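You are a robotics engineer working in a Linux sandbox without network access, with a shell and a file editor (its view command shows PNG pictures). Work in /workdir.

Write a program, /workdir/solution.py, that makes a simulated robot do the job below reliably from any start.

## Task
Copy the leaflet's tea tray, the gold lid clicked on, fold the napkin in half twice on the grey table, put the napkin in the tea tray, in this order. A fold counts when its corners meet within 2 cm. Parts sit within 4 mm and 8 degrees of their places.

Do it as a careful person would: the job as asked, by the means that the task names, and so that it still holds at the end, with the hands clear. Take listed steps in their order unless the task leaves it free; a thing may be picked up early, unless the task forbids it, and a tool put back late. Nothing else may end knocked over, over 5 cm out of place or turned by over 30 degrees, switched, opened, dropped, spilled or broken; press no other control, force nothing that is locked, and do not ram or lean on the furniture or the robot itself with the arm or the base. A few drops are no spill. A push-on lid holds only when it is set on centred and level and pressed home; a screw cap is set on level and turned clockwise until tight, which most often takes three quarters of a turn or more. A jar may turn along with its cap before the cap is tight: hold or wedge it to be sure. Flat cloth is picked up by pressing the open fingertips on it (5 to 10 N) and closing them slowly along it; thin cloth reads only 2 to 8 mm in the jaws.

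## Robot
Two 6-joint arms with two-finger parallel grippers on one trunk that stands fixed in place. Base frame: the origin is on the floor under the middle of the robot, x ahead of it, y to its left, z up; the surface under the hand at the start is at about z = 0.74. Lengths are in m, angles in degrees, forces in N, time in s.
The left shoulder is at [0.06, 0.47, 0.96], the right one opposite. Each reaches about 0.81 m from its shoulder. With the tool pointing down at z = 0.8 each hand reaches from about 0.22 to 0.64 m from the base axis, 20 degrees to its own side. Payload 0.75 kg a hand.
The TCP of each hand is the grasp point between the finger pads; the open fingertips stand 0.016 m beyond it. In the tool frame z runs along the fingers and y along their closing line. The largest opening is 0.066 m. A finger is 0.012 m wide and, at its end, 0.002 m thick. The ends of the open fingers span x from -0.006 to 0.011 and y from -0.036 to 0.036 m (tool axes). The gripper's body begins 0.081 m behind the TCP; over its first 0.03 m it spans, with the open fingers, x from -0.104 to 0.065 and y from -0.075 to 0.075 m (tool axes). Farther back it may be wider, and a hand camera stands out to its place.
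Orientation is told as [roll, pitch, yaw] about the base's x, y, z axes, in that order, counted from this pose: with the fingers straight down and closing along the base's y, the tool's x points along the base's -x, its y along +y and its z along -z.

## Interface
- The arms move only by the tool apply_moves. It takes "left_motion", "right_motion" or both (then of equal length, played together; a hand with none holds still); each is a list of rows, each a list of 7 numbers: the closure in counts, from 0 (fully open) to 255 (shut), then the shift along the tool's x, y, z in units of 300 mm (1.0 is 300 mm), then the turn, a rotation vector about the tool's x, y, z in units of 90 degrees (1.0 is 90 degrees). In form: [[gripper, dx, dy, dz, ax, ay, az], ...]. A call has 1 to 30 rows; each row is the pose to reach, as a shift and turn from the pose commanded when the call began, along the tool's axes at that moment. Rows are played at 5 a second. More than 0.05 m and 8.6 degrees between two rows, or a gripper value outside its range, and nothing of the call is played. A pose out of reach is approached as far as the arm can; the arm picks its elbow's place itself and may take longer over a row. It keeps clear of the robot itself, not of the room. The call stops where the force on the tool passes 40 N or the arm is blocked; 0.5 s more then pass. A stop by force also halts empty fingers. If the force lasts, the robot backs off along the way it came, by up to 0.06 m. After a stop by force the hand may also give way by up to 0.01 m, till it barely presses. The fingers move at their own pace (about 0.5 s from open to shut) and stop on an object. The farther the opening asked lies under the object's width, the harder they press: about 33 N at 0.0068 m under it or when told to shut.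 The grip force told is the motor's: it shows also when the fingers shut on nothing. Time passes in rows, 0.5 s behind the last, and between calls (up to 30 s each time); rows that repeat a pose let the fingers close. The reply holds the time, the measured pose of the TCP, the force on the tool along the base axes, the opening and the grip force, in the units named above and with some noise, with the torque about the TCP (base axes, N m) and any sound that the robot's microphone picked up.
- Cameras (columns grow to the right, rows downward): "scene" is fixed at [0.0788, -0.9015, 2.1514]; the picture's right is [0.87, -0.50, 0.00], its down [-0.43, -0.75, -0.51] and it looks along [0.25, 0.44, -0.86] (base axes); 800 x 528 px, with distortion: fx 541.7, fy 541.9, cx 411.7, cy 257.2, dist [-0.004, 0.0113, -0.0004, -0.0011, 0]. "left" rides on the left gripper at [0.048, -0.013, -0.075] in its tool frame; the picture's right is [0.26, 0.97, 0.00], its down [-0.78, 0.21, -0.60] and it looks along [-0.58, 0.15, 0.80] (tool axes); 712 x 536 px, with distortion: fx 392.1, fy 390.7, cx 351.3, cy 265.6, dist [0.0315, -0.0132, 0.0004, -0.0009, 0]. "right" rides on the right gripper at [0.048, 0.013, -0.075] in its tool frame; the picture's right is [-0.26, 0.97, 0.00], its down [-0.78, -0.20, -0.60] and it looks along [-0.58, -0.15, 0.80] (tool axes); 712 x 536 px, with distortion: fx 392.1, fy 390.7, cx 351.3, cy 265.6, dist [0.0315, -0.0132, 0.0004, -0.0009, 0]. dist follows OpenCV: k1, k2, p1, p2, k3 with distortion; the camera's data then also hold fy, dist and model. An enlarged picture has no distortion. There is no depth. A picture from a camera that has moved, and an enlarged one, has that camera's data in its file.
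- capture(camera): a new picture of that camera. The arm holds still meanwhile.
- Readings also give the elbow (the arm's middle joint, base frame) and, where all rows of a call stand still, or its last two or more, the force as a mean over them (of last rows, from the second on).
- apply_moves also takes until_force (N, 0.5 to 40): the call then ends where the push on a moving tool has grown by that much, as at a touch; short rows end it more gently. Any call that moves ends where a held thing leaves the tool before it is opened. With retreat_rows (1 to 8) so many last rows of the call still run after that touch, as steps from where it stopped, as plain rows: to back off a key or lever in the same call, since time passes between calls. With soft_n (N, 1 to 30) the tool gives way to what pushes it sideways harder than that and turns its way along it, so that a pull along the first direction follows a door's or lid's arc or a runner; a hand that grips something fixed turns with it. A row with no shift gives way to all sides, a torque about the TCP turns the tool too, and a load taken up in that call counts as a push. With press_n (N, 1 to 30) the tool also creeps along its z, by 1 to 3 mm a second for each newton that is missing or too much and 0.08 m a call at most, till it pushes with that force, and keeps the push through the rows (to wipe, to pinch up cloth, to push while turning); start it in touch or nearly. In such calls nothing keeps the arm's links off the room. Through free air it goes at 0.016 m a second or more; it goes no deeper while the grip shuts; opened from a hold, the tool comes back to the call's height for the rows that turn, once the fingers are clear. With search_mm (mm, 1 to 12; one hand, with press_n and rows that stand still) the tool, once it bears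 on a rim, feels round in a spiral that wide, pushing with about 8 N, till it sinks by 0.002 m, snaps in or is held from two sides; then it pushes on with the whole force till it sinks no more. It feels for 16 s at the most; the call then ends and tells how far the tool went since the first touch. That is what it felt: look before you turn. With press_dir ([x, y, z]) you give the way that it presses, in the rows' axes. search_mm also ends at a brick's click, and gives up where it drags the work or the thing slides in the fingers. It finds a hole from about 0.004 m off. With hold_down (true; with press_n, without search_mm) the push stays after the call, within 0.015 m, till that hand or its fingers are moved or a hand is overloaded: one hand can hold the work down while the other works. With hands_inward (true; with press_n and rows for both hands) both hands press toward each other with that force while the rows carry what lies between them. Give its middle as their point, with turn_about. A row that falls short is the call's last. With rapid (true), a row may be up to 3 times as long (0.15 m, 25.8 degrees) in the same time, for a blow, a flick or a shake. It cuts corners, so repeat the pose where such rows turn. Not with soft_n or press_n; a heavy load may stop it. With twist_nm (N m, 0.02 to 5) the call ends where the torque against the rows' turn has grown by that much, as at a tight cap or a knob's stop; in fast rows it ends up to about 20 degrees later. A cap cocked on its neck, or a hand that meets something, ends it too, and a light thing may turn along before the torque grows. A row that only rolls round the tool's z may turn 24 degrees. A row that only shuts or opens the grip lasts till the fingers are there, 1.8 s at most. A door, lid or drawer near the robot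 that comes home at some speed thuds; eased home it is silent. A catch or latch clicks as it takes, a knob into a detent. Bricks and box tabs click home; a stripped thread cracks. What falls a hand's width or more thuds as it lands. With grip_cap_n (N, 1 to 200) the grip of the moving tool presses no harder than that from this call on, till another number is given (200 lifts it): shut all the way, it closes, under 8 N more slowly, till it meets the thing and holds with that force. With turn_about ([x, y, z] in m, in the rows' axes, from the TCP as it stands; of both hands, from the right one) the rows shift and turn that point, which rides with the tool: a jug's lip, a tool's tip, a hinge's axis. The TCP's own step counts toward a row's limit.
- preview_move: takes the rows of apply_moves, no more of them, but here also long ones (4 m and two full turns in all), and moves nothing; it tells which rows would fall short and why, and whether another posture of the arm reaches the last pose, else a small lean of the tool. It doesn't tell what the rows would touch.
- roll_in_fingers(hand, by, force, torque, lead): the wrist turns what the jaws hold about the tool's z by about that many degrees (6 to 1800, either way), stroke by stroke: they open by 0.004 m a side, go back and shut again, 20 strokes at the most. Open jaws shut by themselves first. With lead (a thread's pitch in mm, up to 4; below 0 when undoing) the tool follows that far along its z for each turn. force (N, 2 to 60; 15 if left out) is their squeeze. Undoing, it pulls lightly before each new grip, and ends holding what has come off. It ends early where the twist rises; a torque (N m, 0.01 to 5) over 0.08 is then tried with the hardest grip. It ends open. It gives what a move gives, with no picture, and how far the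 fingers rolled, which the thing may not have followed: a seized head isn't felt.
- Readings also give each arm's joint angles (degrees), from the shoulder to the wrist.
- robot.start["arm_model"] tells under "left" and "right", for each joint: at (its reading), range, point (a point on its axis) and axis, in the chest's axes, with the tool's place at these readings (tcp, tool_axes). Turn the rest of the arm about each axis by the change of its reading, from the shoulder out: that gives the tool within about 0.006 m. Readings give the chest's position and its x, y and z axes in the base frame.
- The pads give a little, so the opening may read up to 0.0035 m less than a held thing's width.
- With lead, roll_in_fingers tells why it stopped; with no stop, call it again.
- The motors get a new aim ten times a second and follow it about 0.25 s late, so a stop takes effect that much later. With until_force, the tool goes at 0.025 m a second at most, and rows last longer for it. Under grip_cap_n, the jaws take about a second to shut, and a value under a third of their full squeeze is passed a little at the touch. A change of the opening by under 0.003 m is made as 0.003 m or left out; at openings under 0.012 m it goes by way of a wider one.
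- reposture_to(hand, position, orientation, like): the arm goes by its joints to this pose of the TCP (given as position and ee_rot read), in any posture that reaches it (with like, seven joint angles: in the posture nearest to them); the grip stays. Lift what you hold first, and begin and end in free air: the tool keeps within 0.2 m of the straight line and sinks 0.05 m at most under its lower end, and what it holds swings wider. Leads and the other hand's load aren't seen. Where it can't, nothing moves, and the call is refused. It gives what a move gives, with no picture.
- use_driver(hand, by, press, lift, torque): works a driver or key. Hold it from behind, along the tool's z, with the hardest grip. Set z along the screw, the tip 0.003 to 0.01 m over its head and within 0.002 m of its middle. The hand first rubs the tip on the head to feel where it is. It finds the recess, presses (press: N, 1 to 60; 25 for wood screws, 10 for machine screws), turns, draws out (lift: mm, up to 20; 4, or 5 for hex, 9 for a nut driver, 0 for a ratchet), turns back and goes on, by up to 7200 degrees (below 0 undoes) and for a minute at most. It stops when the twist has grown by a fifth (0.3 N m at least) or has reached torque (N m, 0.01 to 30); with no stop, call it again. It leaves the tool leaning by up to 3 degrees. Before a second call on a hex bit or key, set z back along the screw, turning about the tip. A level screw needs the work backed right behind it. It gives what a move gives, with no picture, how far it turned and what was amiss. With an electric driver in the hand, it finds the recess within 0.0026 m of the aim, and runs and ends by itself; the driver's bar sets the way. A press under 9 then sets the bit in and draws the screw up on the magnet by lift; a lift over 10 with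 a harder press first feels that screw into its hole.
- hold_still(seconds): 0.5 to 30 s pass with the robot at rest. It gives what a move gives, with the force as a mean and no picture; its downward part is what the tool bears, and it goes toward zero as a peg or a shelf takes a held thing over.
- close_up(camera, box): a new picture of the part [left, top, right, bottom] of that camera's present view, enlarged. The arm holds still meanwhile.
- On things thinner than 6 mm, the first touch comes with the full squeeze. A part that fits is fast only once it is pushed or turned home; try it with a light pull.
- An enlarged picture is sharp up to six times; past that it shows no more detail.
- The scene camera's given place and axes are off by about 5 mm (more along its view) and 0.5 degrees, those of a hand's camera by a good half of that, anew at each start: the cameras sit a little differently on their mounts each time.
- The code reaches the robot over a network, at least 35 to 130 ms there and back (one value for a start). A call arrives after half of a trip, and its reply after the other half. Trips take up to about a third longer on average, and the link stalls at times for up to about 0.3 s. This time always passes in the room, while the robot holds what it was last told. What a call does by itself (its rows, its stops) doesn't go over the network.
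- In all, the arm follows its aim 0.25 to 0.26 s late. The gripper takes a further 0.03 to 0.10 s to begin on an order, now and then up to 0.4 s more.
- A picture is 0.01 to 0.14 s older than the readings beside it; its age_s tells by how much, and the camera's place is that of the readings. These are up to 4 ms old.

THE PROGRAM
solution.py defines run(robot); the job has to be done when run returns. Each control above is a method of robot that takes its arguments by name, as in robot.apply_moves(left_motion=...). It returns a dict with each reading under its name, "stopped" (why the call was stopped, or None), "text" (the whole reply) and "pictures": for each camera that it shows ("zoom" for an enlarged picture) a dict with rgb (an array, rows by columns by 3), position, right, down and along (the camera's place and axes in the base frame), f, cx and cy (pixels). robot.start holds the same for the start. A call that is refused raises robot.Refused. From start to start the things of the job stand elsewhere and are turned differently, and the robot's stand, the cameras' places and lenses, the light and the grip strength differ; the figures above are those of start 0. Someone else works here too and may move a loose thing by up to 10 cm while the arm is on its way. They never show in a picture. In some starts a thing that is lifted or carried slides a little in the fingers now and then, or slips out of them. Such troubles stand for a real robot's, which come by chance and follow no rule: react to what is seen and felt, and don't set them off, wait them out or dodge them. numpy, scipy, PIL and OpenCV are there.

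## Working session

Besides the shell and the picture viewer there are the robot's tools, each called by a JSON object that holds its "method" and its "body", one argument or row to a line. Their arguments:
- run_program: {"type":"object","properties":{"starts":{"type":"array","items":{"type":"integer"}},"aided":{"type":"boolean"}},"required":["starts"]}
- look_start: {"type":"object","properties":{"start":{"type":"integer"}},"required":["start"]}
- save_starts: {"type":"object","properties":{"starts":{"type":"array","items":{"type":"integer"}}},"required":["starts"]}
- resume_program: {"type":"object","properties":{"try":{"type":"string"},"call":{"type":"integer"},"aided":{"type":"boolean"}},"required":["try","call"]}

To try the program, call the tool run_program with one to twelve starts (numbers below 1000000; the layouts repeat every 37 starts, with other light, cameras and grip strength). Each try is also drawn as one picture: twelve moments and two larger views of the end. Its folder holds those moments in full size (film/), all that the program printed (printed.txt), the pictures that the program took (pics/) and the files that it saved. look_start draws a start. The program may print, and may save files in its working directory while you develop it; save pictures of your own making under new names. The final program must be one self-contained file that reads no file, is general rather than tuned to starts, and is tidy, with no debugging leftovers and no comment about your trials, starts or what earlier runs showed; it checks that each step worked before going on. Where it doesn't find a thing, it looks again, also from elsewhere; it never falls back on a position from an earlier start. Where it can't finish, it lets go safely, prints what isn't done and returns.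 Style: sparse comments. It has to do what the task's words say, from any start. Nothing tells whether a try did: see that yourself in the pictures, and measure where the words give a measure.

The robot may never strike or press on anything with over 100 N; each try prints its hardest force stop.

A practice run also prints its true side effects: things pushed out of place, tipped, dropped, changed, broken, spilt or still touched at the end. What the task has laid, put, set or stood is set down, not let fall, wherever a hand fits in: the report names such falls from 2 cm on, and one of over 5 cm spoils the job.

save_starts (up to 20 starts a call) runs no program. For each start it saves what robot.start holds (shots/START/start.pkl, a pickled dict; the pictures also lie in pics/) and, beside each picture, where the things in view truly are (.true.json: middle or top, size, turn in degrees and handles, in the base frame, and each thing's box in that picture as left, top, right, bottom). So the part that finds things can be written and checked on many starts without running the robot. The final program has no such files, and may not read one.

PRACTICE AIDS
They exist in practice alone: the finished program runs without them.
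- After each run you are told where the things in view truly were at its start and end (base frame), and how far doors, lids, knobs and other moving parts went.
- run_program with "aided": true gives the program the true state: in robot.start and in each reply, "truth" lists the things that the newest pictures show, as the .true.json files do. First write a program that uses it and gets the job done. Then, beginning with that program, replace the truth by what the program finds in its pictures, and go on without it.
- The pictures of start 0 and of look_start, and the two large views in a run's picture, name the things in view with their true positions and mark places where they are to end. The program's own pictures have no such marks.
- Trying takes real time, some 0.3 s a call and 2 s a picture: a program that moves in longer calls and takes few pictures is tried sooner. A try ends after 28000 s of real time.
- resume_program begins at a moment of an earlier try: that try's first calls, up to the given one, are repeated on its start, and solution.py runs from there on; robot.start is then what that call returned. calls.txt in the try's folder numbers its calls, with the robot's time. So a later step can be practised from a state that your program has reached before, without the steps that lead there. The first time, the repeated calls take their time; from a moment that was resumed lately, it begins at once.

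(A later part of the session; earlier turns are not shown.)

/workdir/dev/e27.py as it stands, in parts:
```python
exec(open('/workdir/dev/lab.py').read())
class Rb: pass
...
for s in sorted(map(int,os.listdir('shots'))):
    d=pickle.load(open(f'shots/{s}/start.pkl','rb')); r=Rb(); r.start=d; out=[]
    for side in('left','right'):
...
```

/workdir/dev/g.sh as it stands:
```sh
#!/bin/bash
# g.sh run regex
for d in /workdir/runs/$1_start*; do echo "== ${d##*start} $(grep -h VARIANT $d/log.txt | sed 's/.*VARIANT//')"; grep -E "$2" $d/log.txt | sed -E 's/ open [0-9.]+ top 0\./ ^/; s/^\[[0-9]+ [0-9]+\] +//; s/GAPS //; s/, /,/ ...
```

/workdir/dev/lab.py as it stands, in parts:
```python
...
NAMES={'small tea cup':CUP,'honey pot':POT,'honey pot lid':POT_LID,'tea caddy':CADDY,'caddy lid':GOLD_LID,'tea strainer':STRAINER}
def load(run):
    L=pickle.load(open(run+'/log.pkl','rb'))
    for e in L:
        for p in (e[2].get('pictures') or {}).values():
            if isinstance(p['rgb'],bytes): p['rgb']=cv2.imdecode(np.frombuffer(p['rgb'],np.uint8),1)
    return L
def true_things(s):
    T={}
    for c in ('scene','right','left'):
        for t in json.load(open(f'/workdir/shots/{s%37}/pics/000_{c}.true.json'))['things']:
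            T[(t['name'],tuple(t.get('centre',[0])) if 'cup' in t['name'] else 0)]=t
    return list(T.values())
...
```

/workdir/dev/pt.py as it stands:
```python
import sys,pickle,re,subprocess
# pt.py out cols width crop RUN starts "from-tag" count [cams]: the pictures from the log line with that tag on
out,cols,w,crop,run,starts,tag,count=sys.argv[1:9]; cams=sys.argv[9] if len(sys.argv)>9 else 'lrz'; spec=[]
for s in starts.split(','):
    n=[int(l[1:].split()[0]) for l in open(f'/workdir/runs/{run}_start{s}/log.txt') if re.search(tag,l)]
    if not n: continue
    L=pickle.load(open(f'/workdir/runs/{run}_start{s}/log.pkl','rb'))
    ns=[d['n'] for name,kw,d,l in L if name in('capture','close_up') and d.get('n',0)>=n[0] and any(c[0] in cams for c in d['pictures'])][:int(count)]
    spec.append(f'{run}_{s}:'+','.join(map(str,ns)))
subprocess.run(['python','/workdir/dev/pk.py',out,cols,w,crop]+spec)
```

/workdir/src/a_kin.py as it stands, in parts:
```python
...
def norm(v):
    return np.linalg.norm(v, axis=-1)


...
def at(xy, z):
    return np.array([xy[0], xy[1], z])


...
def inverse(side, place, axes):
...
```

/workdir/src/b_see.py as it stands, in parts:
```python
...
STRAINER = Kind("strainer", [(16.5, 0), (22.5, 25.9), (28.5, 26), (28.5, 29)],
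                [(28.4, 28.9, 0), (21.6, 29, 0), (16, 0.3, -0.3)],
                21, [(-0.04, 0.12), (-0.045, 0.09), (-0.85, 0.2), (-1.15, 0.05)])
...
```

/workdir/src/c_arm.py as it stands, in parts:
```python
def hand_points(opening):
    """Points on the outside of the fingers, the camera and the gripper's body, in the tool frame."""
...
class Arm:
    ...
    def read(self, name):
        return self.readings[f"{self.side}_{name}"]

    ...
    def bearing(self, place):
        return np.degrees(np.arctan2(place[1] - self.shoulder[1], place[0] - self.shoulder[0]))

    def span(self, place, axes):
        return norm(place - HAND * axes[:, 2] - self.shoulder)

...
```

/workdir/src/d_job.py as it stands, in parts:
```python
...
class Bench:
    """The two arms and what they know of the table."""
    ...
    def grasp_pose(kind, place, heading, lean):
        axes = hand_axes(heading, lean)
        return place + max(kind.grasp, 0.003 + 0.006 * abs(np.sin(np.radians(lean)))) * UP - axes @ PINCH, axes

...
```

```bash
cd /workdir; cat dev/lab.py; for r in 043 045 047; do echo $r; dev/g.sh $r "2 hang0|FOLD 2" 110; done | cut -c1-125 | sed 's/GAPS //; s/ open.*//; s/, /,/g'
```

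```text
import pickle,json,glob,time,sys
import numpy as np, cv2
np.set_printoptions(precision=2,suppress=True,linewidth=200)
def LOG(*a): print(*a)
for f in sorted(glob.glob('/workdir/src/[a-e]_*.py')): exec(compile(open(f).read(),f,'exec'))
NAMES={'small tea cup':CUP,'honey pot':POT,'honey pot lid':POT_LID,'tea caddy':CADDY,'caddy lid':GOLD_LID,'tea strainer':STRAINER}
def load(run):
    L=pickle.load(open(run+'/log.pkl','rb'))
    for e in L:
        for p in (e[2].get('pictures') or {}).values():
            if isinstance(p['rgb'],bytes): p['rgb']=cv2.imdecode(np.frombuffer(p['rgb'],np.uint8),1)
    return L
def true_things(s):
    T={}
    for c in ('scene','right','left'):
        for t in json.load(open(f'/workdir/shots/{s%37}/pics/000_{c}.true.json'))['things']:
            T[(t['name'],tuple(t.get('centre',[0])) if 'cup' in t['name'] else 0)]=t
    return list(T.values())
def draw(v,pts,im=None,col=(0,0,255)):
    if im is None: im=np.ascontiguousarray(v.rgb[:,:,::-1].astype(np.uint8))
    for u in v.project(pts): cv2.circle(im,(int(u[0]*8),int(u[1]*8)),8,col,-1,cv2.LINE_AA,3)
    return im
def sheet(ims,name,cols=3,w=600):
    ims=[cv2.resize(i,(w,int(w*ims[0].shape[0]/ims[0].shape[1])),interpolation=cv2.INTER_AREA) for i in ims]
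    while len(ims)%cols: ims.append(ims[0]*0)
    cv2.imwrite(name,np.vstack([np.hstack(ims[i:i+cols]) for i in range(0,len(ims),cols)]),[1,88])
class FA:
    def __init__(s,side,entry):
        s.side=side; s.bias,s.camera,s.grey,_=entry[2]['arms'][side]; s.readings=entry[3]; s.greys=[]; s.held=None
    read=Arm.read; joints=Arm.joints; pose=Arm.pose; tips=Arm.tips
def view_at(L,n):
    e=[e for e in L if e[0]=='capture' and e[2]['n']==n][0]; side=e[1]['camera']; return View(e[2]['pictures'][side],FA(side,e))
def call_of(run,tag):
    import re
    return [int(l[1:].split()[0]) for l in open(run+'/log.txt') if re.search(tag,l)]
043
== 12  (12,0,30,0,5)
2 hang0 [[10,-3,-4],[7,4,-6],[16,-37,4],[13,-30,2]] ^948
FOLD 2 [[16,2,0],[-5,9,1],[36,-23,-1],[15,-16,0]] ^774
== 123  (16,0,10,18,8)
2 hang0 [[25,10,0],[12,-5,0],[33,-78,0],[20,-93,0]] ^942
FOLD 2 [[50,4,-4],[40,-2,0],[18,-90,-4],[8,-96,0]] ^782
== 160  (12,-2,30,0,3)
2 hang0 [[12,-2,-3],[-2,1,-4],[10,-35,1],[-4,-32,0]] ^946
FOLD 2 [[16,2,1],[0,9,0],[14,-9,0],[-2,-2,-1]] ^773
== 197  (12,-2,10,12,3)
2 hang0 [[15,-16,-3],[2,5,-6],[15,-26,2],[2,-5,-1]] ^948
FOLD 2 [[9,1,0],[-4,11,1],[28,-12,-1],[15,-2,0]] ^779
== 234  (16,-2,30,0,5)
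2 hang0 [[104,39,-27],[173,0,-30],[11,-30,3],[80,-69,0]] ^947
FOLD 2 [[117,52,0],[193,45,0],[19,-35,0],[95,-42,0]] ^785
== 271  (16,-2,10,18,5)
2 hang0 [[5,-2,4],[-7,-1,0],[7,-58,6],[-5,-57,2]] ^942
FOLD 2 [[10,-2,0],[-3,10,0],[11,-58,0],[-2,-46,0]] ^774
== 308  (12,2,30,0,8)
2 hang0 [[-11,-6,11],[14,0,-20],[-21,-23,31],[4,-17,0]] ^95
FOLD 2 [[-12,-17,0],[22,90,0],[-19,-110,0],[15,-3,0]] ^772
== 345  (12,2,10,18,8)
2 hang0 [[8,0,-2],[0,2,-5],[11,-28,3],[3,-26,0]] ^943
FOLD 2 [[12,-1,-1],[6,16,0],[11,-18,-1],[5,-1,0]] ^766
== 382  (16,2,30,0,3)
2 hang0 [[1,0,-3],[13,4,-23],[0,-44,13],[12,-40,-7]] ^949
FOLD 2 [[5,1,0],[-1,79,0],[21,-76,0],[15,2,0]] ^771
== 419  (16,2,10,12,3)
2 hang0 [[108,10,-53],[57,5,-28],[27,-18,-21],[-24,-23,4]] ^949
FOLD 2 [[120,59,0],[63,36,0],[40,14,0],[-17,-9,0]] ^77
== 49  (12,0,10,12,5)
2 hang0 [[14,0,-4],[3,8,-9],[8,-33,5],[-3,-25,0]] ^945
FOLD 2 [[18,2,0],[4,17,0],[13,-17,0],[-1,-2,0]] ^766
== 86  (16,0,30,0,8)
2 hang0 [[6,-1,0],[72,-19,0],[-39,-77,0],[27,-95,0]] ^942
FOLD 2 [[32,11,0],[76,-15,0],[-48,-67,-11],[-4,-93,-11]] ^782
045
== 12  (9,0,5,0)
2 hang0 [[8,-1,-4],[0,0,-7],[8,-29,3],[0,-28,0]] ^946
FOLD 2 [[16,24,0],[6,0,-2],[20,18,2],[10,-6,0]] ^771
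== 123  (9,9,5,20)
2 hang0 [[152,60,-34],[91,-22,-40],[10,-32,6],[-51,-114,0]] ^946
FOLD 2 [[-19,201,0],[44,123,-1],[3,14,1],[66,-64,0]] ^776
== 160  (13,9,5,0)
2 hang0 [[14,-1,-5],[1,-2,-12],[8,-34,6],[-5,-35,-1]] ^951
FOLD 2 [[13,21,0],[5,-1,-1],[15,9,1],[7,-13,0]] ^773
== 197  (18,9,5,20)
2 hang0 [[148,35,-32],[149,-22,-45],[9,-63,13],[10,-120,0]] ^946
FOLD 2 [[-19,166,0],[45,185,-1],[-3,15,1],[61,34,0]] ^769
== 234  (9,0,11,20)
2 hang0 [[10,-1,-5],[8,1,-9],[14,-30,3],[12,-28,-1]] ^946
FOLD 2 [[11,21,1],[5,9,0],[10,16,2],[4,4,1]] ^764
== 271  (13,0,11,0)
2 hang0 [[11,-3,-3],[3,0,-1],[16,-39,0],[8,-36,2]] ^95
FOLD 2 [[11,26,0],[-2,6,0],[22,-4,0],[9,-24,0]] ^777
== 308  (18,0,11,20)
2 hang0 [[3,-1,-5],[8,11,-7],[10,-17,3],[15,-5,1]] ^951
FOLD 2 [[8,0,1],[4,6,0],[10,8,2],[6,14,1]] ^791
== 345  (9,9,11,0)
2 hang0 [[14,-20,15],[13,15,-25],[1,-51,12],[0,-16,-28]] ^95
FOLD 2 [[-4,13,1],[21,16,0],[27,12,0],[52,15,-1]] ^77
== 382  (13,9,11,20)
2 hang0 [[17,1,-7],[7,-4,-20],[5,-29,13],[-5,-34,0]] ^946
FOLD 2 [[13,21,0],[19,9,-1],[-3,-2,1],[3,-14,0]] ^77
== 419  (18,9,11,0)
2 hang0 [[94,32,-31],[185,-28,-42],[4,-22,11],[95,-82,0]] ^948
FOLD 2 [[-53,148,-1],[-47,209,-1],[-3,21,1],[3,82,1]] ^775
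== 49  (13,0,5,20)
2 hang0 [[3,-9,9],[-3,11,-16],[12,-82,10],[6,-62,-15]] ^951
FOLD 2 [[-2,23,1],[12,-5,-1],[27,17,1],[41,-11,-1]] ^777
== 86  (18,0,5,0)
2 hang0 [[12,-1,-4],[8,0,-14],[-2,-28,9],[-6,-27,-1]] ^95
FOLD 2 [[15,24,0],[9,6,0],[14,2,0],[8,-16,0]] ^774
047
== 12  ('d',16,18,'w',12)
2 hang0 [[15,-7,-7],[6,8,-13],[8,-50,7],[-1,-35,1]] ^95
FOLD 2 [[18,2,0],[-8,60,0],[26,-60,0],[0,-2,0]] ^774
== 123  ('xy',16,22,'w',12)
2 hang0 [[144,38,-35],[136,-41,-33],[15,-34,-2],[7,-113,0]] ^942
FOLD 2 [[203,48,7],[180,-29,0],[20,-4,0],[-3,-81,-7]] ^788
== 160  ('d',24,22,'w',20)
2 hang0 [[11,-2,-6],[11,19,-10],[8,-42,4],[8,-21,0]] ^948
FOLD 2 [[16,4,0],[16,39,0],[11,-39,0],[11,-4,0]] ^774
== 197  ('D',24,18,'yx',20)
2 hang0 [[12,-4,1],[6,1,-2],[21,-22,-2],[15,-17,-5]] ^946
FOLD 2 [[14,-2,0],[7,5,0],[24,-10,0],[17,-3,0]] ^764
== 234  ('yx',22,22,'w',12)
2 hang0 [[6,-8,-3],[3,3,1],[4,-23,-4],[1,-12,0]] ^947
FOLD 2 [[9,1,0],[4,8,0],[13,-11,0],[8,-4,0]] ^77
== 271  ('xy',22,18,'w',20)
2 hang0 [[9,-1,-7],[1,0,-5],[13,-34,-1],[5,-33,1]] ^947
FOLD 2 [[13,4,-1],[4,11,0],[16,-12,-1],[7,-5,0]] ^766
== 308  ('D',20,26,'d',22)
2 hang0 [[16,-1,-4],[5,3,-3],[20,-10,-1],[9,-6,0]] ^946
FOLD 2 [[21,4,0],[8,9,0],[26,-11,0],[13,-6,0]] ^77
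== 345  ('y',20,26,'w',16)
2 hang0 [[23,-9,4],[17,17,-15],[15,-34,8],[9,-8,-11]] ^949
FOLD 2 [[26,-3,0],[26,41,0],[12,-52,0],[12,-8,0]] ^779
== 382  ('x',20,18,'w',16)
2 hang0 [[0,-27,16],[3,1,-14],[5,-38,8],[8,-10,-22]] ^95
FOLD 2 [[1,-17,0],[6,40,0],[7,-35,0],[12,22,0]] ^767
== 419  ('D',30,22,'xy',20)
2 hang0 [[18,-1,-4],[4,7,2],[29,-34,-4],[15,-26,2]] ^947
FOLD 2 [[19,2,0],[0,3,1],[38,-27,-1],[19,-26,0]] ^775
== 49  ('D',16,22,'w',20)
2 hang0 [[12,-2,-5],[1,0,-6],[15,-32,0],[4,-30,-1]] ^945
FOLD 2 [[14,3,-1],[7,20,0],[11,-22,-1],[4,-5,0]] ^772
== 86  ('yx',16,18,'D',22)
2 hang0 [[165,86,-29],[87,-33,-29],[14,0,0],[-64,-119,0]] ^946
FOLD 2 [[206,49,9],[115,-16,0],[23,-1,0],[-68,-66,-9]] ^792
```

```bash
cd /workdir; for r in 046; do echo $r; dev/g.sh $r "FOLD 1|2 hang0|2 laid|FOLD 2" 110; done | cut -c1-125 | sed 's/GAPS //; s/ open.*//; s/, /,/g'; grep -n "def fold_again" -A52 dev/t_m2.py | sed -n 14,56p; grep -E "take|after|seated|searched|pressed|heard|STOP|tray None|bias" runs/011_start2/log.txt | cut -c1-110
```

```text
046
== 12  ('b',30,38,14,6)
FOLD 1 [[7,-6,0],[7,2,-1],[-7,-342,1],[-7,-334,0]] ^755
2 hang0 [[12,-2,-4],[6,7,-2],[12,-16,1],[6,-7,3]] ^948
2 laid [[12,11,0],[4,10,-1],[8,4,2],[0,3,1]] ^773
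FOLD 2 [[13,11,0],[3,10,-1],[10,4,2],[0,3,1]] ^765
== 123  ('b',60,38,22,6)
FOLD 1 [[12,-2,0],[-2,-1,-1],[-9,-338,1],[-23,-337,0]] ^756
2 hang0 [[9,-15,-4],[24,19,-24],[-32,-73,20],[-17,-39,0]] ^95
2 laid [[17,8,0],[-4,68,-11],[46,-101,11],[25,-41,0]] ^787
FOLD 2 [[16,8,0],[-2,63,-3],[44,-97,3],[26,-42,0]] ^784
== 160  ('b',30,38,18,3)
FOLD 1 [[12,-2,0],[4,3,-2],[6,-340,2],[-2,-335,0]] ^758
2 hang0 [[14,-2,-6],[6,5,-1],[21,-45,-2],[13,-38,3]] ^95
2 laid [[15,29,0],[1,12,-1],[13,11,2],[-1,-6,1]] ^773
FOLD 2 [[16,29,0],[0,12,-1],[15,10,2],[-1,-7,1]] ^781
== 197  ('b',45,55,18,10)
FOLD 1 [[12,-1,0],[5,-3,0],[10,-337,0],[3,-339,0]] ^758
2 hang0 [[5,-4,1],[1,10,-4],[27,-26,2],[23,-12,-3]] ^946
2 laid [[1,7,1],[3,14,0],[8,14,1],[10,21,0]] ^772
FOLD 2 [[1,8,1],[2,13,0],[9,15,1],[10,20,0]] ^766
== 234  ('a',40,35,14,6)
FOLD 1 [[14,1,0],[1,2,-1],[3,-341,1],[-10,-340,0]] ^757
2 hang0 [[4,-1,-3],[9,7,-6],[2,-29,2],[7,-21,-1]] ^947
2 laid [[13,9,0],[4,11,-2],[13,0,2],[4,2,0]] ^776
FOLD 2 [[13,9,0],[4,12,-2],[13,-1,2],[4,2,0]] ^773
== 271  ('a',40,35,22,6)
FOLD 1 [[9,-2,0],[2,0,0],[7,-340,0],[0,-338,0]] ^756
2 hang0 [[7,-1,1],[-14,15,5],[4,-26,10],[-17,-10,14]] ^949
2 laid [[4,21,1],[-4,-5,-2],[0,0,3],[-8,-26,0]] ^772
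FOLD 2 [[3,22,1],[-6,-5,-3],[2,3,3],[-7,-24,-1]] ^772
== 308  ('a',25,35,14,6)
FOLD 1 [[8,-4,0],[8,-2,0],[17,-344,0],[17,-342,0]] ^757
2 hang0 [[11,-2,-4],[5,5,-8],[21,-34,2],[15,-27,-2]] ^951
2 laid [[8,21,0],[3,12,0],[14,9,0],[9,0,0]] ^776
FOLD 2 [[9,20,0],[1,11,0],[16,9,0],[8,0,0]] ^777
== 345  ('a',25,35,22,6)
FOLD 1 [[15,2,0],[3,4,0],[24,-340,0],[12,-338,0]] ^757
2 hang0 [[5,-2,-7],[9,16,-4],[-3,-32,3],[1,-14,6]] ^95
2 laid [[16,12,0],[3,11,-3],[13,2,4],[0,1,1]] ^775
FOLD 2 [[17,13,0],[2,11,-2],[14,3,3],[-1,1,1]] ^774
== 382  ('a',40,70,18,6)
FOLD 1 [[70,-11,0],[9,8,0],[4,-344,0],[-57,-325,0]] ^759
2 hang0 [[143,40,-32],[94,-44,-28],[21,-13,-4],[-28,-97,0]] ^945
2 laid [[-37,195,0],[54,163,0],[11,18,0],[102,-14,0]] ^776
FOLD 2 [[-40,192,0],[55,158,3],[12,17,0],[107,-17,3]] ^775
== 419  ('a',55,35,18,6)
FOLD 1 [[9,-3,0],[3,1,-1],[6,-340,1],[0,-336,0]] ^756
2 hang0 [[7,-1,-3],[3,0,-6],[15,-30,2],[11,-29,-1]] ^945
2 laid [[17,22,0],[6,0,-2],[13,18,3],[2,-4,1]] ^769
FOLD 2 [[17,22,0],[3,0,-2],[15,18,4],[1,-4,2]] ^762
== 49  ('b',30,38,22,6)
FOLD 1 [[15,3,0],[-7,7,-5],[20,-333,5],[-2,-329,0]] ^758
2 hang0 [[18,-1,-6],[6,5,-11],[13,-47,5],[1,-41,0]] ^945
2 laid [[11,23,0],[8,4,-3],[8,5,3],[5,-14,0]] ^772
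FOLD 2 [[11,24,0],[7,3,-3],[8,6,3],[4,-15,0]] ^772
== 86  ('b',60,38,14,6)
FOLD 1 [[6,-4,0],[4,-1,0],[13,-342,0],[11,-339,0]] ^756
2 hang0 [[9,0,-3],[-1,0,-4],[15,-31,1],[5,-31,0]] ^948
2 laid [[7,19,0],[1,-5,-1],[12,14,2],[6,-10,1]] ^77
FOLD 2 [[8,19,0],[0,-4,-1],[13,12,2],[5,-11,1]] ^767
84-        half = norm(L.tips() - R.tips()) / 2 + V['t2']; mid = np.array([R.tips()[0] + half, (L.tips() + R.tips())[1] / 2])
85-        self.lift(self.arms, 0.02)
86-
87-        def pose(centre, height, angle=90, share=0.0):
88-            u, poses = at(turned(X, angle), 0), {}
89-            for arm, lean, tilt in ((L, 6, V['lt']), (R, 40, V['rt'])):
90-                tips = at(centre, self.floor[arm] + height) + arm.outward * half * u
91-                poses[arm] = arm.tilted(tips, turn(-np.radians(share * tilt) * u) @ hand_axes(angle, lean), turned(X, angle - 90))
92-            self.tilt = [round(np.degrees(np.arcsin(poses[arm][1][2, 1]))) for arm in self.arms]
93-            return poses
94-        glide([pose(mid, 0.045, hd)], 0.012)
95-        R.look(); GAPS('2 raised'); LOG('  open', [arm.read('opening') for arm in self.arms])
96-        glide([pose(mid + [0, 0.01], 0.12, hd), pose(mid + [0, 0.02], 0.19, hd)], 0.012)
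97-        R.look(); GAPS('2 hang0'); LOG('  open', [arm.read('opening') for arm in self.arms], self.tilt)
98-        end, h = np.array([V['end'], V['yc']]), V['h']
99-        start = end + 0.215 * X
100-        over = np.array([0.45, V['yc']])
101-        glide([pose(mid + [0, 0.02] + s * (over - mid - [0, 0.02]), 0.195, hd + s * (90 - hd)) for s in np.arange(1, 10) / 9], 0.012)
102-        way = np.array([(0, 0.166), (0.075, 0.152), (0.115, 0.125), (0.16, 0.075), (0.215, h)])
103-        glide([pose(start, 0.19, 90, 1), pose(start, 0.166, 90, 1)], 0.012); t0 = self.tilt
104-        for arm in self.arms:
105-            arm.resync()
106-        ZOOM(at(start, .85), .12); GAPS('2 hang1')
107-        run = np.r_[0, np.cumsum(norm(np.diff(way, axis=0)))]
108-        marks = np.r_[np.linspace(0, run[-1] - 0.012, 1 + int(np.ceil((run[-1] - 0.012) / 0.045)))[1:], run[-1] - 0.003, run[-1]]
109-        stops = [pose(start - X * np.interp(s, run, way[:, 0]), np.interp(s, run, way[:, 1]), 90, 1) for s in marks]
110-        send({arm: arm.aims_for([arm.drawn_in(tips - ax @ PINCH, ax) for tips, ax in (stop[arm] for stop in stops)]) for arm in self.arms}, rapid=True)
111-        ZOOM(at(end + 0.08 * X, .75), .12); GAPS('2 laid'); LOG('  tilts', t0, self.tilt)
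112-        glide([pose(end + 0.004 * X, 0.009, 90, 1)], 0.004)
113-        self.base = (L.tips() + R.tips())[:2] / 2
114-        send({arm: [arm.aim] for arm in self.arms}, [0.024])
115-        glide([{arm: (arm.tips() - 0.04 * unit(arm.pose()[1][:, 2] * [1, 0, 1]), arm.pose()[1]) for arm in self.arms}], 0.008)
116-        for arm in self.arms:
117-            arm.open_to(FULL_OPENING)
118-            arm.resync()
119-        glide([{arm: (arm.tips() + [0, 0.05 * arm.outward, 0.07], arm.pose()[1]) for arm in self.arms}], 0.025)
120-        for arm in self.arms:
121-            self.bench.park(arm)
122-        return end + 0.065 * X
123-
[14 22] bias [ 0.   0.  -0.2 -0.9 -0.  -0.9] [ 0.   0.2 -0.2 -1.7 -0.6 -3.1] [('cup', [0.47, 0.388], 2), ('str
[17 30]   take cup left lean 15 heading -11 off [-0.8  0.7  0.6]
[34 56]   take cup right lean 15 heading 51 off [3.1 1.9 0.5]
[49 76]    seated [ 0.4 -0.   0.6] F [-3.0, -1.8, 8.3]
[54 81]    after share 0.90 off [0.  0.1 0.8] tilt [ 0.2 -0.1]
[57 87]   take cup left lean 10 heading -15 off [-1.1  0.4  1. ]
[73 114]   take cup right lean 5 heading 51 off [0.5 0.1 0.6]
[86 133]    seated [-0.2 -0.2  1. ] F [-3.6, -1.7, 9.6]
[91 138]    after share 0.94 off [-0.2 -0.1  1.1] tilt [0.1 0.3]
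[94 144]   take strainer left lean 15 heading -13 off [0.2 0.3 0.6]
[109 168]   take strainer right lean 15 heading 51 off [ 0.3 -0.2  0.4]
[115 179]    tray None
[118 182]    tray None
[119 185]    seated [1.3 2.  5.9] F [-2.4, -0.9, 11.0]
[127 195]   take honey pot left lean 15 heading -2 off [-0.   0.2  0.1]
[143 224]   take honey pot right lean 0 heading 51 off [0.5 0.2 0.1]
[166 251]    seated [-0.3 -0.4  0.7] F [-5.6, -2.3, 8.3]
[171 256]    after share 0.54 off [-0.5  0.1  0.8] tilt [0.3 0. ]
[173 259]   take caddy left lean 15 heading -2 off [-0.4  0.   0.3]
[190 285]   take caddy right lean 0 heading 51 off [-0.1  0.2 -0.1]
[201 302]    tray None
[206 305]    tray None
[207 307]    seated [ 1.3 -0.   0.2] F [2.7, 0.7, 11.2]
[212 312]    after share 0.79 off [1.1 0.1 0.9] tilt [ 1.7 -0.1]
[214 316]   take pot lid left lean 15 heading 49 off [-0.6 -0.9  1.6]
[230 342]   take pot lid right lean 5 heading 51 off [0.1 0.1 0.8]
[251 365]    seated [-0.3 -0.1  0.9] F [-3.9, -1.9, 7.1]
[256 370]    after share 0.81 off [-1.4 -0.4 -0.4] tilt [1.1 0.2]
[258 373]   take gold lid left lean 10 heading 6 off [ 0.2 -0.   0.6]
[273 397]   take gold lid right lean 0 heading 50 off [ 0.  -0.6 -0.3]
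[284 414]    tray None
[288 418]    seated [-0.3 -0.6  1.3] F [-0.8, -0.9, 8.0]
[289 420]    call 289 heard snap
[289 420]    pressed [  3.    2.9 -15.4] None | 28.5
heard: snap
```

```bash
cd /workdir; dev/g.sh 047 "NUDGE|PINCH 3|3 pinched|3 laid|IN TRAY|WALL|width" 100 | cut -c1-105 | sed 's/GAPS //; s/ open.*//; s/, /,/g' | awk '/^==/{print; n=0; next} /NUDGE/{if(!n) last=$0; next} /PINCH 3/{print last; n=1} {print}' | grep -v -A7 -E "^== (123|86)" | head -110; python dev/pt.py dev/n096.jpg 6 320 - 047 12,49,86,123,160,197,234,271,308,345,382,419 "2 raised" 1 r
```

```text
== 12  ('d',16,18,'w',12)
bulge 5 crease 4 width 168 skew -8.3
NUDGE d 16 [[15,8,1],[-9,61,0],[24,-56,0],[0,-3,-1]] ^773
PINCH 3 0.0026 inner moved [ 5.8 -1.8]
3 pinched [[15,6,1],[-12,62,0],[27,-58,0],[0,-2,-1]] ^777
3 laid [[17,12,1],[1,19,0],[12,-7,0],[-4,0,-1]] ^79
IN TRAY [[17,11,1],[2,19,0],[12,-8,0],[-3,0,-1]] ^78
WALL 12 [[16,0,-3],[5,4,0],[8,-4,-4],[-3,0,-1]] ^775
== 123  ('xy',16,22,'w',12)
bulge 5.6 crease -0.3 width 174 skew -11.6
NUDGE y 16 [[203,46,7],[180,-30,0],[20,-5,0],[-3,-81,-7]] ^788
PINCH 3 0.0021 inner moved [ 6.2 -1.3]
3 pinched [[213,60,6],[187,-19,0],[22,-2,-1],[-4,-81,-7]] ^788
3 laid [[180,112,-6],[195,108,11],[16,4,-17],[31,0,0]] ^781
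IN TRAY [[180,111,-7],[195,108,11],[16,3,-17],[31,0,1]] ^78
WALL 12 [[180,111,-7],[195,108,11],[16,3,-17],[31,0,1]] ^78
== 160  ('d',24,22,'w',20)
bulge 5 crease 1 width 170 skew -7
NUDGE d 24 [[8,11,0],[17,38,0],[2,-30,0],[11,-3,0]] ^774
PINCH 3 0.0072 inner moved [4.3 1.4]
3 pinched [[9,10,0],[14,44,0],[6,-36,0],[11,-2,0]] ^778
3 laid [[9,27,-12],[7,39,0],[12,-12,-13],[10,0,-1]] ^793
IN TRAY [[13,26,-5],[9,38,0],[15,-12,-6],[11,0,-1]] ^782
WALL 20 [[10,3,-3],[20,19,-1],[7,-16,-3],[17,0,-1]] ^778
== 197  ('D',24,18,'yx',20)
bulge 6.7 crease 2.9 width 168 skew -5.7
NUDGE D 24 [[10,-1,0],[6,7,0],[22,-7,0],[18,1,0]] ^762
PINCH 3 0.0034 inner moved [ 7.9 -0.5]
3 pinched [[13,9,0],[7,8,0],[25,2,0],[19,1,0]] ^767
3 laid [[14,22,0],[6,5,0],[24,19,0],[16,2,0]] ^787
IN TRAY [[14,21,0],[6,5,0],[24,18,0],[16,2,0]] ^767
== 234  ('yx',22,22,'w',12)
bulge 4.1 crease 0.6 width 168 skew -9.4
NUDGE x 22 [[3,5,-7],[4,7,0],[7,-5,-7],[8,-3,0]] ^772
PINCH 3 0.0065 inner moved [3.9 1.2]
3 pinched [[6,6,-5],[4,8,0],[10,-5,-6],[8,-3,-1]] ^769
3 laid [[10,3,-7],[6,9,0],[10,-10,-8],[6,-4,-1]] ^78
IN TRAY [[10,2,-7],[6,8,0],[10,-10,-8],[6,-4,-1]] ^778
WALL 12 [[7,1,-26],[7,5,0],[7,-4,-25],[7,0,1]] ^775
== 271  ('xy',22,18,'w',20)
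bulge 9.1 crease 6 width 170 skew -8.3
NUDGE y 22 [[7,5,-9],[2,11,0],[11,-9,-10],[6,-3,-1]] ^761
PINCH 3 0.0025 inner moved [3.8 0.5]
3 pinched [[10,8,0],[3,12,0],[12,-8,0],[5,-4,0]] ^78
3 laid [[11,4,1],[6,10,0],[6,-5,0],[1,1,-1]] ^8
IN TRAY [[9,6,0],[6,10,0],[4,-2,-1],[1,2,-1]] ^776
WALL 20 [[5,0,-7],[6,6,0],[0,-6,-8],[1,0,-1]] ^775
== 308  ('D',20,26,'d',22)
bulge 6.8 crease 6 width 168 skew -6.8
NUDGE D 20 [[16,4,0],[3,11,0],[25,-9,0],[12,-2,0]] ^77
PINCH 3 0.0076 inner moved [5.  2.7]
3 pinched [[18,2,0],[3,10,0],[26,-9,0],[11,-1,0]] ^781
3 laid [[22,35,-15],[2,8,0],[30,32,-15],[10,5,0]] ^802
IN TRAY [[24,34,-16],[2,8,0],[32,30,-16],[10,4,0]] ^778
== 345  ('y',20,26,'w',16)
bulge 1.7 crease 0.8 width 170 skew -9.1
NUDGE y 20 [[22,2,-9],[26,41,0],[7,-47,-9],[11,-8,0]] ^778
PINCH 3 0.0081 inner moved [5.3 1. ]
3 pinched [[22,2,-9],[25,47,0],[9,-54,-9],[12,-9,0]] ^785
3 laid [[23,4,0],[24,25,0],[12,-30,0],[13,-9,0]] ^795
IN TRAY [[23,4,0],[24,24,0],[12,-30,0],[13,-10,0]] ^784
WALL 16 [[22,0,-2],[28,13,0],[3,-14,-2],[9,-1,0]] ^783
== 382  ('x',20,18,'w',16)
bulge 5 crease 6.9 width 166 skew -8
NUDGE x 20 [[-2,-15,-2],[11,36,0],[1,-31,-2],[14,20,0]] ^767
PINCH 3 0.0084 inner moved [5.3 2. ]
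3 pinched [[-1,-15,0],[7,35,0],[3,-29,0],[11,21,0]] ^781
3 laid [[2,-3,-1],[7,32,0],[4,-2,-2],[9,33,-1]] ^794
IN TRAY [[2,-3,-1],[7,32,0],[4,-2,-2],[9,33,-1]] ^772
WALL 16 [[-2,-11,-4],[12,15,0],[-2,-1,-5],[12,25,-1]] ^777
== 419  ('D',30,22,'xy',20)
bulge -0.5 crease -1.2 width 169 skew -12.6
NUDGE D 30 [[12,4,0],[2,1,1],[31,-20,-1],[21,-23,0]] ^775
PINCH 3 0.0024 inner moved [ 7.2 -2.8]
3 pinched [[16,12,0],[2,2,1],[37,-10,-1],[23,-20,0]] ^78
3 laid [[11,17,-15],[3,-1,1],[34,3,-16],[26,-15,0]] ^796
IN TRAY [[12,17,-16],[4,-1,1],[34,2,-17],[26,-16,0]] ^781
== 49  ('D',16,22,'w',20)
bulge 5 crease 3 width 170 skew -6
NUDGE D 16 [[14,1,0],[8,18,0],[15,-23,0],[9,-6,0]] ^771
PINCH 3 0.0062 inner moved [4.4 0.8]
3 pinched [[16,9,0],[5,19,0],[22,-14,0],[11,-4,0]] ^771
3 laid [[17,30,-17],[2,14,0],[26,15,-17],[11,-1,0]] ^788
IN TRAY [[19,46,-18],[2,14,0],[28,32,-18],[11,0,0]] ^771
WALL 20 [[35,11,-20],[4,1,0],[39,10,-19],[8,0,1]] ^768
== 86  ('yx',16,18,'D',22)
bulge 1.3 crease 1.8 width 169 skew -10.1
NUDGE x 16 [[205,45,9],[114,-19,0],[23,-2,0],[-68,-66,-9]] ^792
PINCH 3 0.002 inner moved [ 4.8 -1.6]
3 pinched [[207,53,9],[116,-13,0],[23,1,0],[-68,-65,-9]] ^792
3 laid [[126,86,-3],[142,84,14],[16,3,-15],[32,1,2]] ^796
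IN TRAY [[132,82,-14],[142,83,13],[16,4,-15],[26,5,12]] ^795
12
```

View /workdir/dev/n096.jpg

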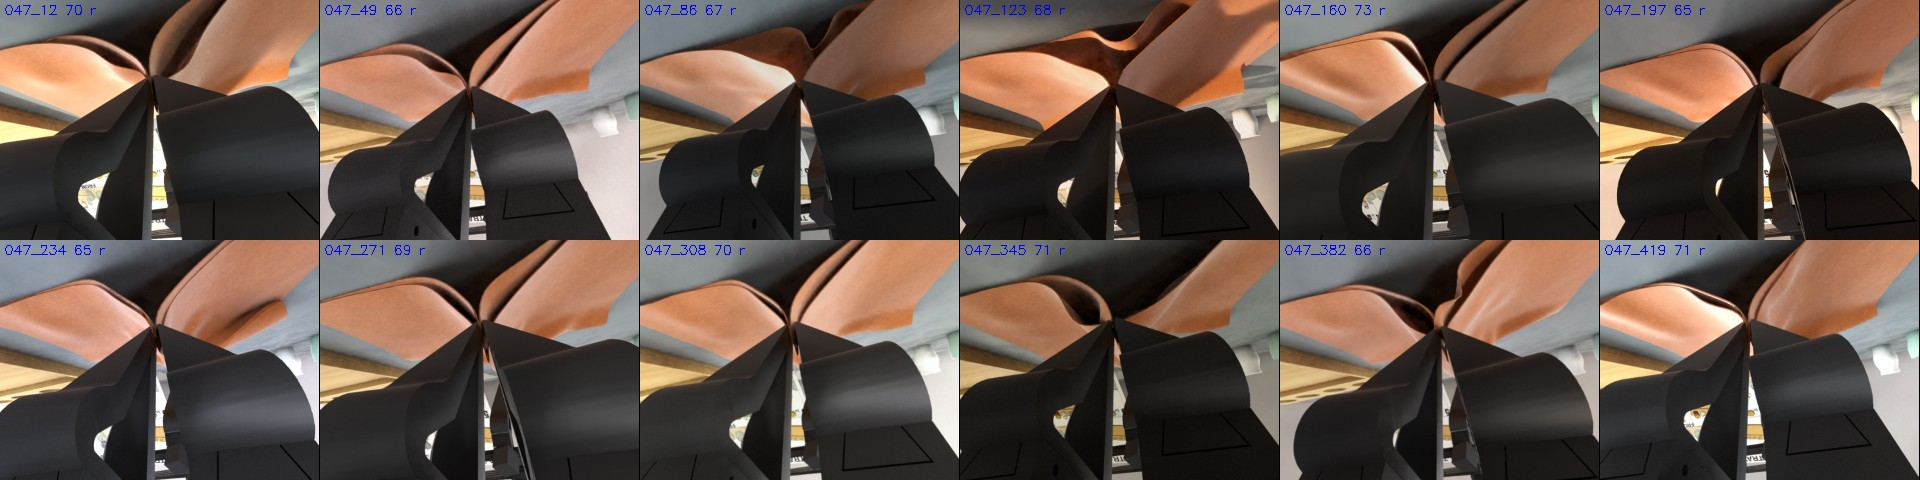

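```bash
cd /workdir; cat > dev/e32.py <<'E'
exec(open('/workdir/dev/lab.py').read())
class Rb: pass
for s in (18,26,7):
    d=pickle.load(open(f'shots/{s}/start.pkl','rb')); r=Rb(); r.start=d; b=Bench(r); TT=true_things(s)
    print(s,[(t['name'][-8:],np.round(t['centre'][:2],3).tolist()) for t in TT if t['name'] in NAMES])
    t=[t for t in TT if t['name']=='tea strainer'][0]; p=at(t['centre'],.74); a=b.left
    print('  dist',norm((p-a.shoulder)[:2]))
    for lean in (40,45,50,55):
        tool,axes=b.grasp_pose(STRAINER,p,a.bearing(p),lean); pts=hand_points(.066); hand=tool+pts@axes.T
        print('  ',lean,'span',round(a.span(tool,axes),4),np.degrees(inverse('left',tool,axes)).round(),'low',hand[pts[:,2]<0,2].min().round(4))
far=[]
for s in range(37):
    for t in true_things(s):
        if t['name'] in NAMES: far.append((round(norm(np.array(t['centre'][:2])-[.06,.47]),3),s,t['name']))
print(sorted(far)[::-1][:14])
E
python dev/e32.py; for r in 041 042 043 044 045 047; do dev/g.sh $r "STRIP GAPS|FOLD 1 GAPS" 70 | grep -v == | sed 's/GAPS //; s/, /,/g' | awk -v r=$r '/STRIP/{s=1} {if(!s || /STRIP/) print $0}' | sed -E 's/^[A-Z 1]*\[\[(-?[0-9]+),(-?[0-9]+),-?[0-9]+\],\[(-?[0-9]+),(-?[0-9]+).*/\1,\2\/\3,\4/' | tr '\n' ' '; echo; done; grep -h "length" runs/047*/log.txt | awk '{print $NF}' | tr '\n' ' '
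```

```text
18 [(' tea cup', [0.419, 0.292]), (' tea cup', [0.33, 0.248]), ('oney pot', [0.434, 0.389]), (' pot lid', [0.343, 0.381]), ('ea caddy', [0.529, 0.303]), ('strainer', [0.772, 0.29]), ('addy lid', [0.53, 0.417])]
  dist 0.7344004357297181
   40 span 0.5997 [-14.  74.  27.  -0.  39.  -0.] low 0.7704
   45 span 0.5865 [-14.  69.  40.   0.  26.  -0.] low 0.7686
   50 span 0.5749 [-14.  66.  48.  -0.  16.   0.] low 0.7668
   55 span 0.565 [-14.  65.  54.  -0.   6.   0.] low 0.7594
26 [(' tea cup', [0.342, 0.375]), (' tea cup', [0.369, 0.129]), ('oney pot', [0.696, 0.344]), (' pot lid', [0.597, 0.293]), ('ea caddy', [0.483, 0.164]), ('strainer', [0.698, 0.107]), ('addy lid', [0.293, 0.257])]
  dist 0.7340388273109263
   40 span 0.5994 [-30.  74.  28.   0.  38.  -0.] low 0.7704
   45 span 0.5862 [-30.  69.  40.   0.  26.   0.] low 0.7686
   50 span 0.5745 [-30.  66.  48.   0.  16.  -0.] low 0.7668
   55 span 0.5646 [-30.  65.  54.   0.   6.   0.] low 0.7594
7 [(' tea cup', [0.307, 0.452]), (' tea cup', [0.304, 0.292]), ('oney pot', [0.392, 0.229]), (' pot lid', [0.592, 0.488]), ('ea caddy', [0.544, 0.266]), ('strainer', [0.727, 0.196]), ('addy lid', [0.471, 0.4])]
  dist 0.7210859865508412
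   40 span 0.5864 [-22.  68.  40.   0.  32.  -0.] low 0.7704
   45 span 0.5733 [-22.  65.  49.   0.  21.  -0.] low 0.7686
   50 span 0.5617 [-22.  63.  55.   0.  12.  -0.] low 0.7668
   55 span 0.5518 [-22.  62.  60.  -0.   3.   0.] low 0.7594
[(np.float64(0.734), 26, 'tea strainer'), (np.float64(0.734), 18, 'tea strainer'), (np.float64(0.721), 7, 'tea strainer'), (np.float64(0.711), 14, 'tea strainer'), (np.float64(0.705), 24, 'tea caddy'), (np.float64(0.703), 15, 'tea caddy'), (np.float64(0.702), 19, 'tea strainer'), (np.float64(0.702), 8, 'tea strainer'), (np.float64(0.695), 36, 'tea strainer'), (np.float64(0.693), 34, 'caddy lid'), (np.float64(0.692), 25, 'small tea cup'), (np.float64(0.692), 15, 'tea strainer'), (np.float64(0.69), 9, 'honey pot'), (np.float64(0.688), 12, 'honey pot')]
6,-7/8,-8 5,-8/8,-7 3,-8/8,-9 5,-8/6,-9 4,-6/4,-6 5,-8/7,-7 3,-7/5,-7 4,-6/6,-6 4,-7/5,-8 3,-8/8,-7 5,-7/6,-7 6,-6/7,-6 
8,-6/5,-6 4,-9/8,-8 3,-8/7,-8 3,-7/6,-8 8,-5/7,-6 5,-8/9,-7 6,-7/5,-6 4,-7/4,-8 3,-6/5,-8 0,-8/3,-8 2,-8/6,-7 4,-7/8,-6 
4,-6/6,-7 3,-7/5,-8 2,-7/5,-7 2,-8/6,-8 45,7/8,9 4,-8/9,-7 4,-8/7,-8 3,-8/4,-8 4,-7/6,-8 44,7/9,9 6,-8/5,-7 5,-7/7,-8 
4,-7/5,-7 4,-9/5,-9 6,-7/6,-6 6,-7/5,-8 3,-7/7,-8 3,-8/7,-7 5,-8/5,-7 6,-7/5,-7 4,-8/7,-8 3,-7/4,-7 2,-7/5,-8 3,-8/9,-8 
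4,-7/6,-6 3,-8/4,-7 3,-10/6,-8 5,-9/6,-8 3,-8/5,-9 8,-7/5,-7 6,-6/4,-5 3,-10/6,-8 -2,-14/6,-15 3,-8/6,-6 3,-7/4,-6 3,-8/6,-8 
4,-8/8,-8 7,-7/8,-6 4,-7/6,-7 3,-7/6,-8 3,-7/5,-8 1,-8/5,-8 5,-8/6,-8 3,-9/9,-8 5,-7/7,-8 3,-9/7,-8 7,-6/4,-6 4,-8/7,-8 
336 336 343 343 334 336 336 338 340 339 342 338 340 338 338 340 338 338 333 337 342 338 336 338 
```

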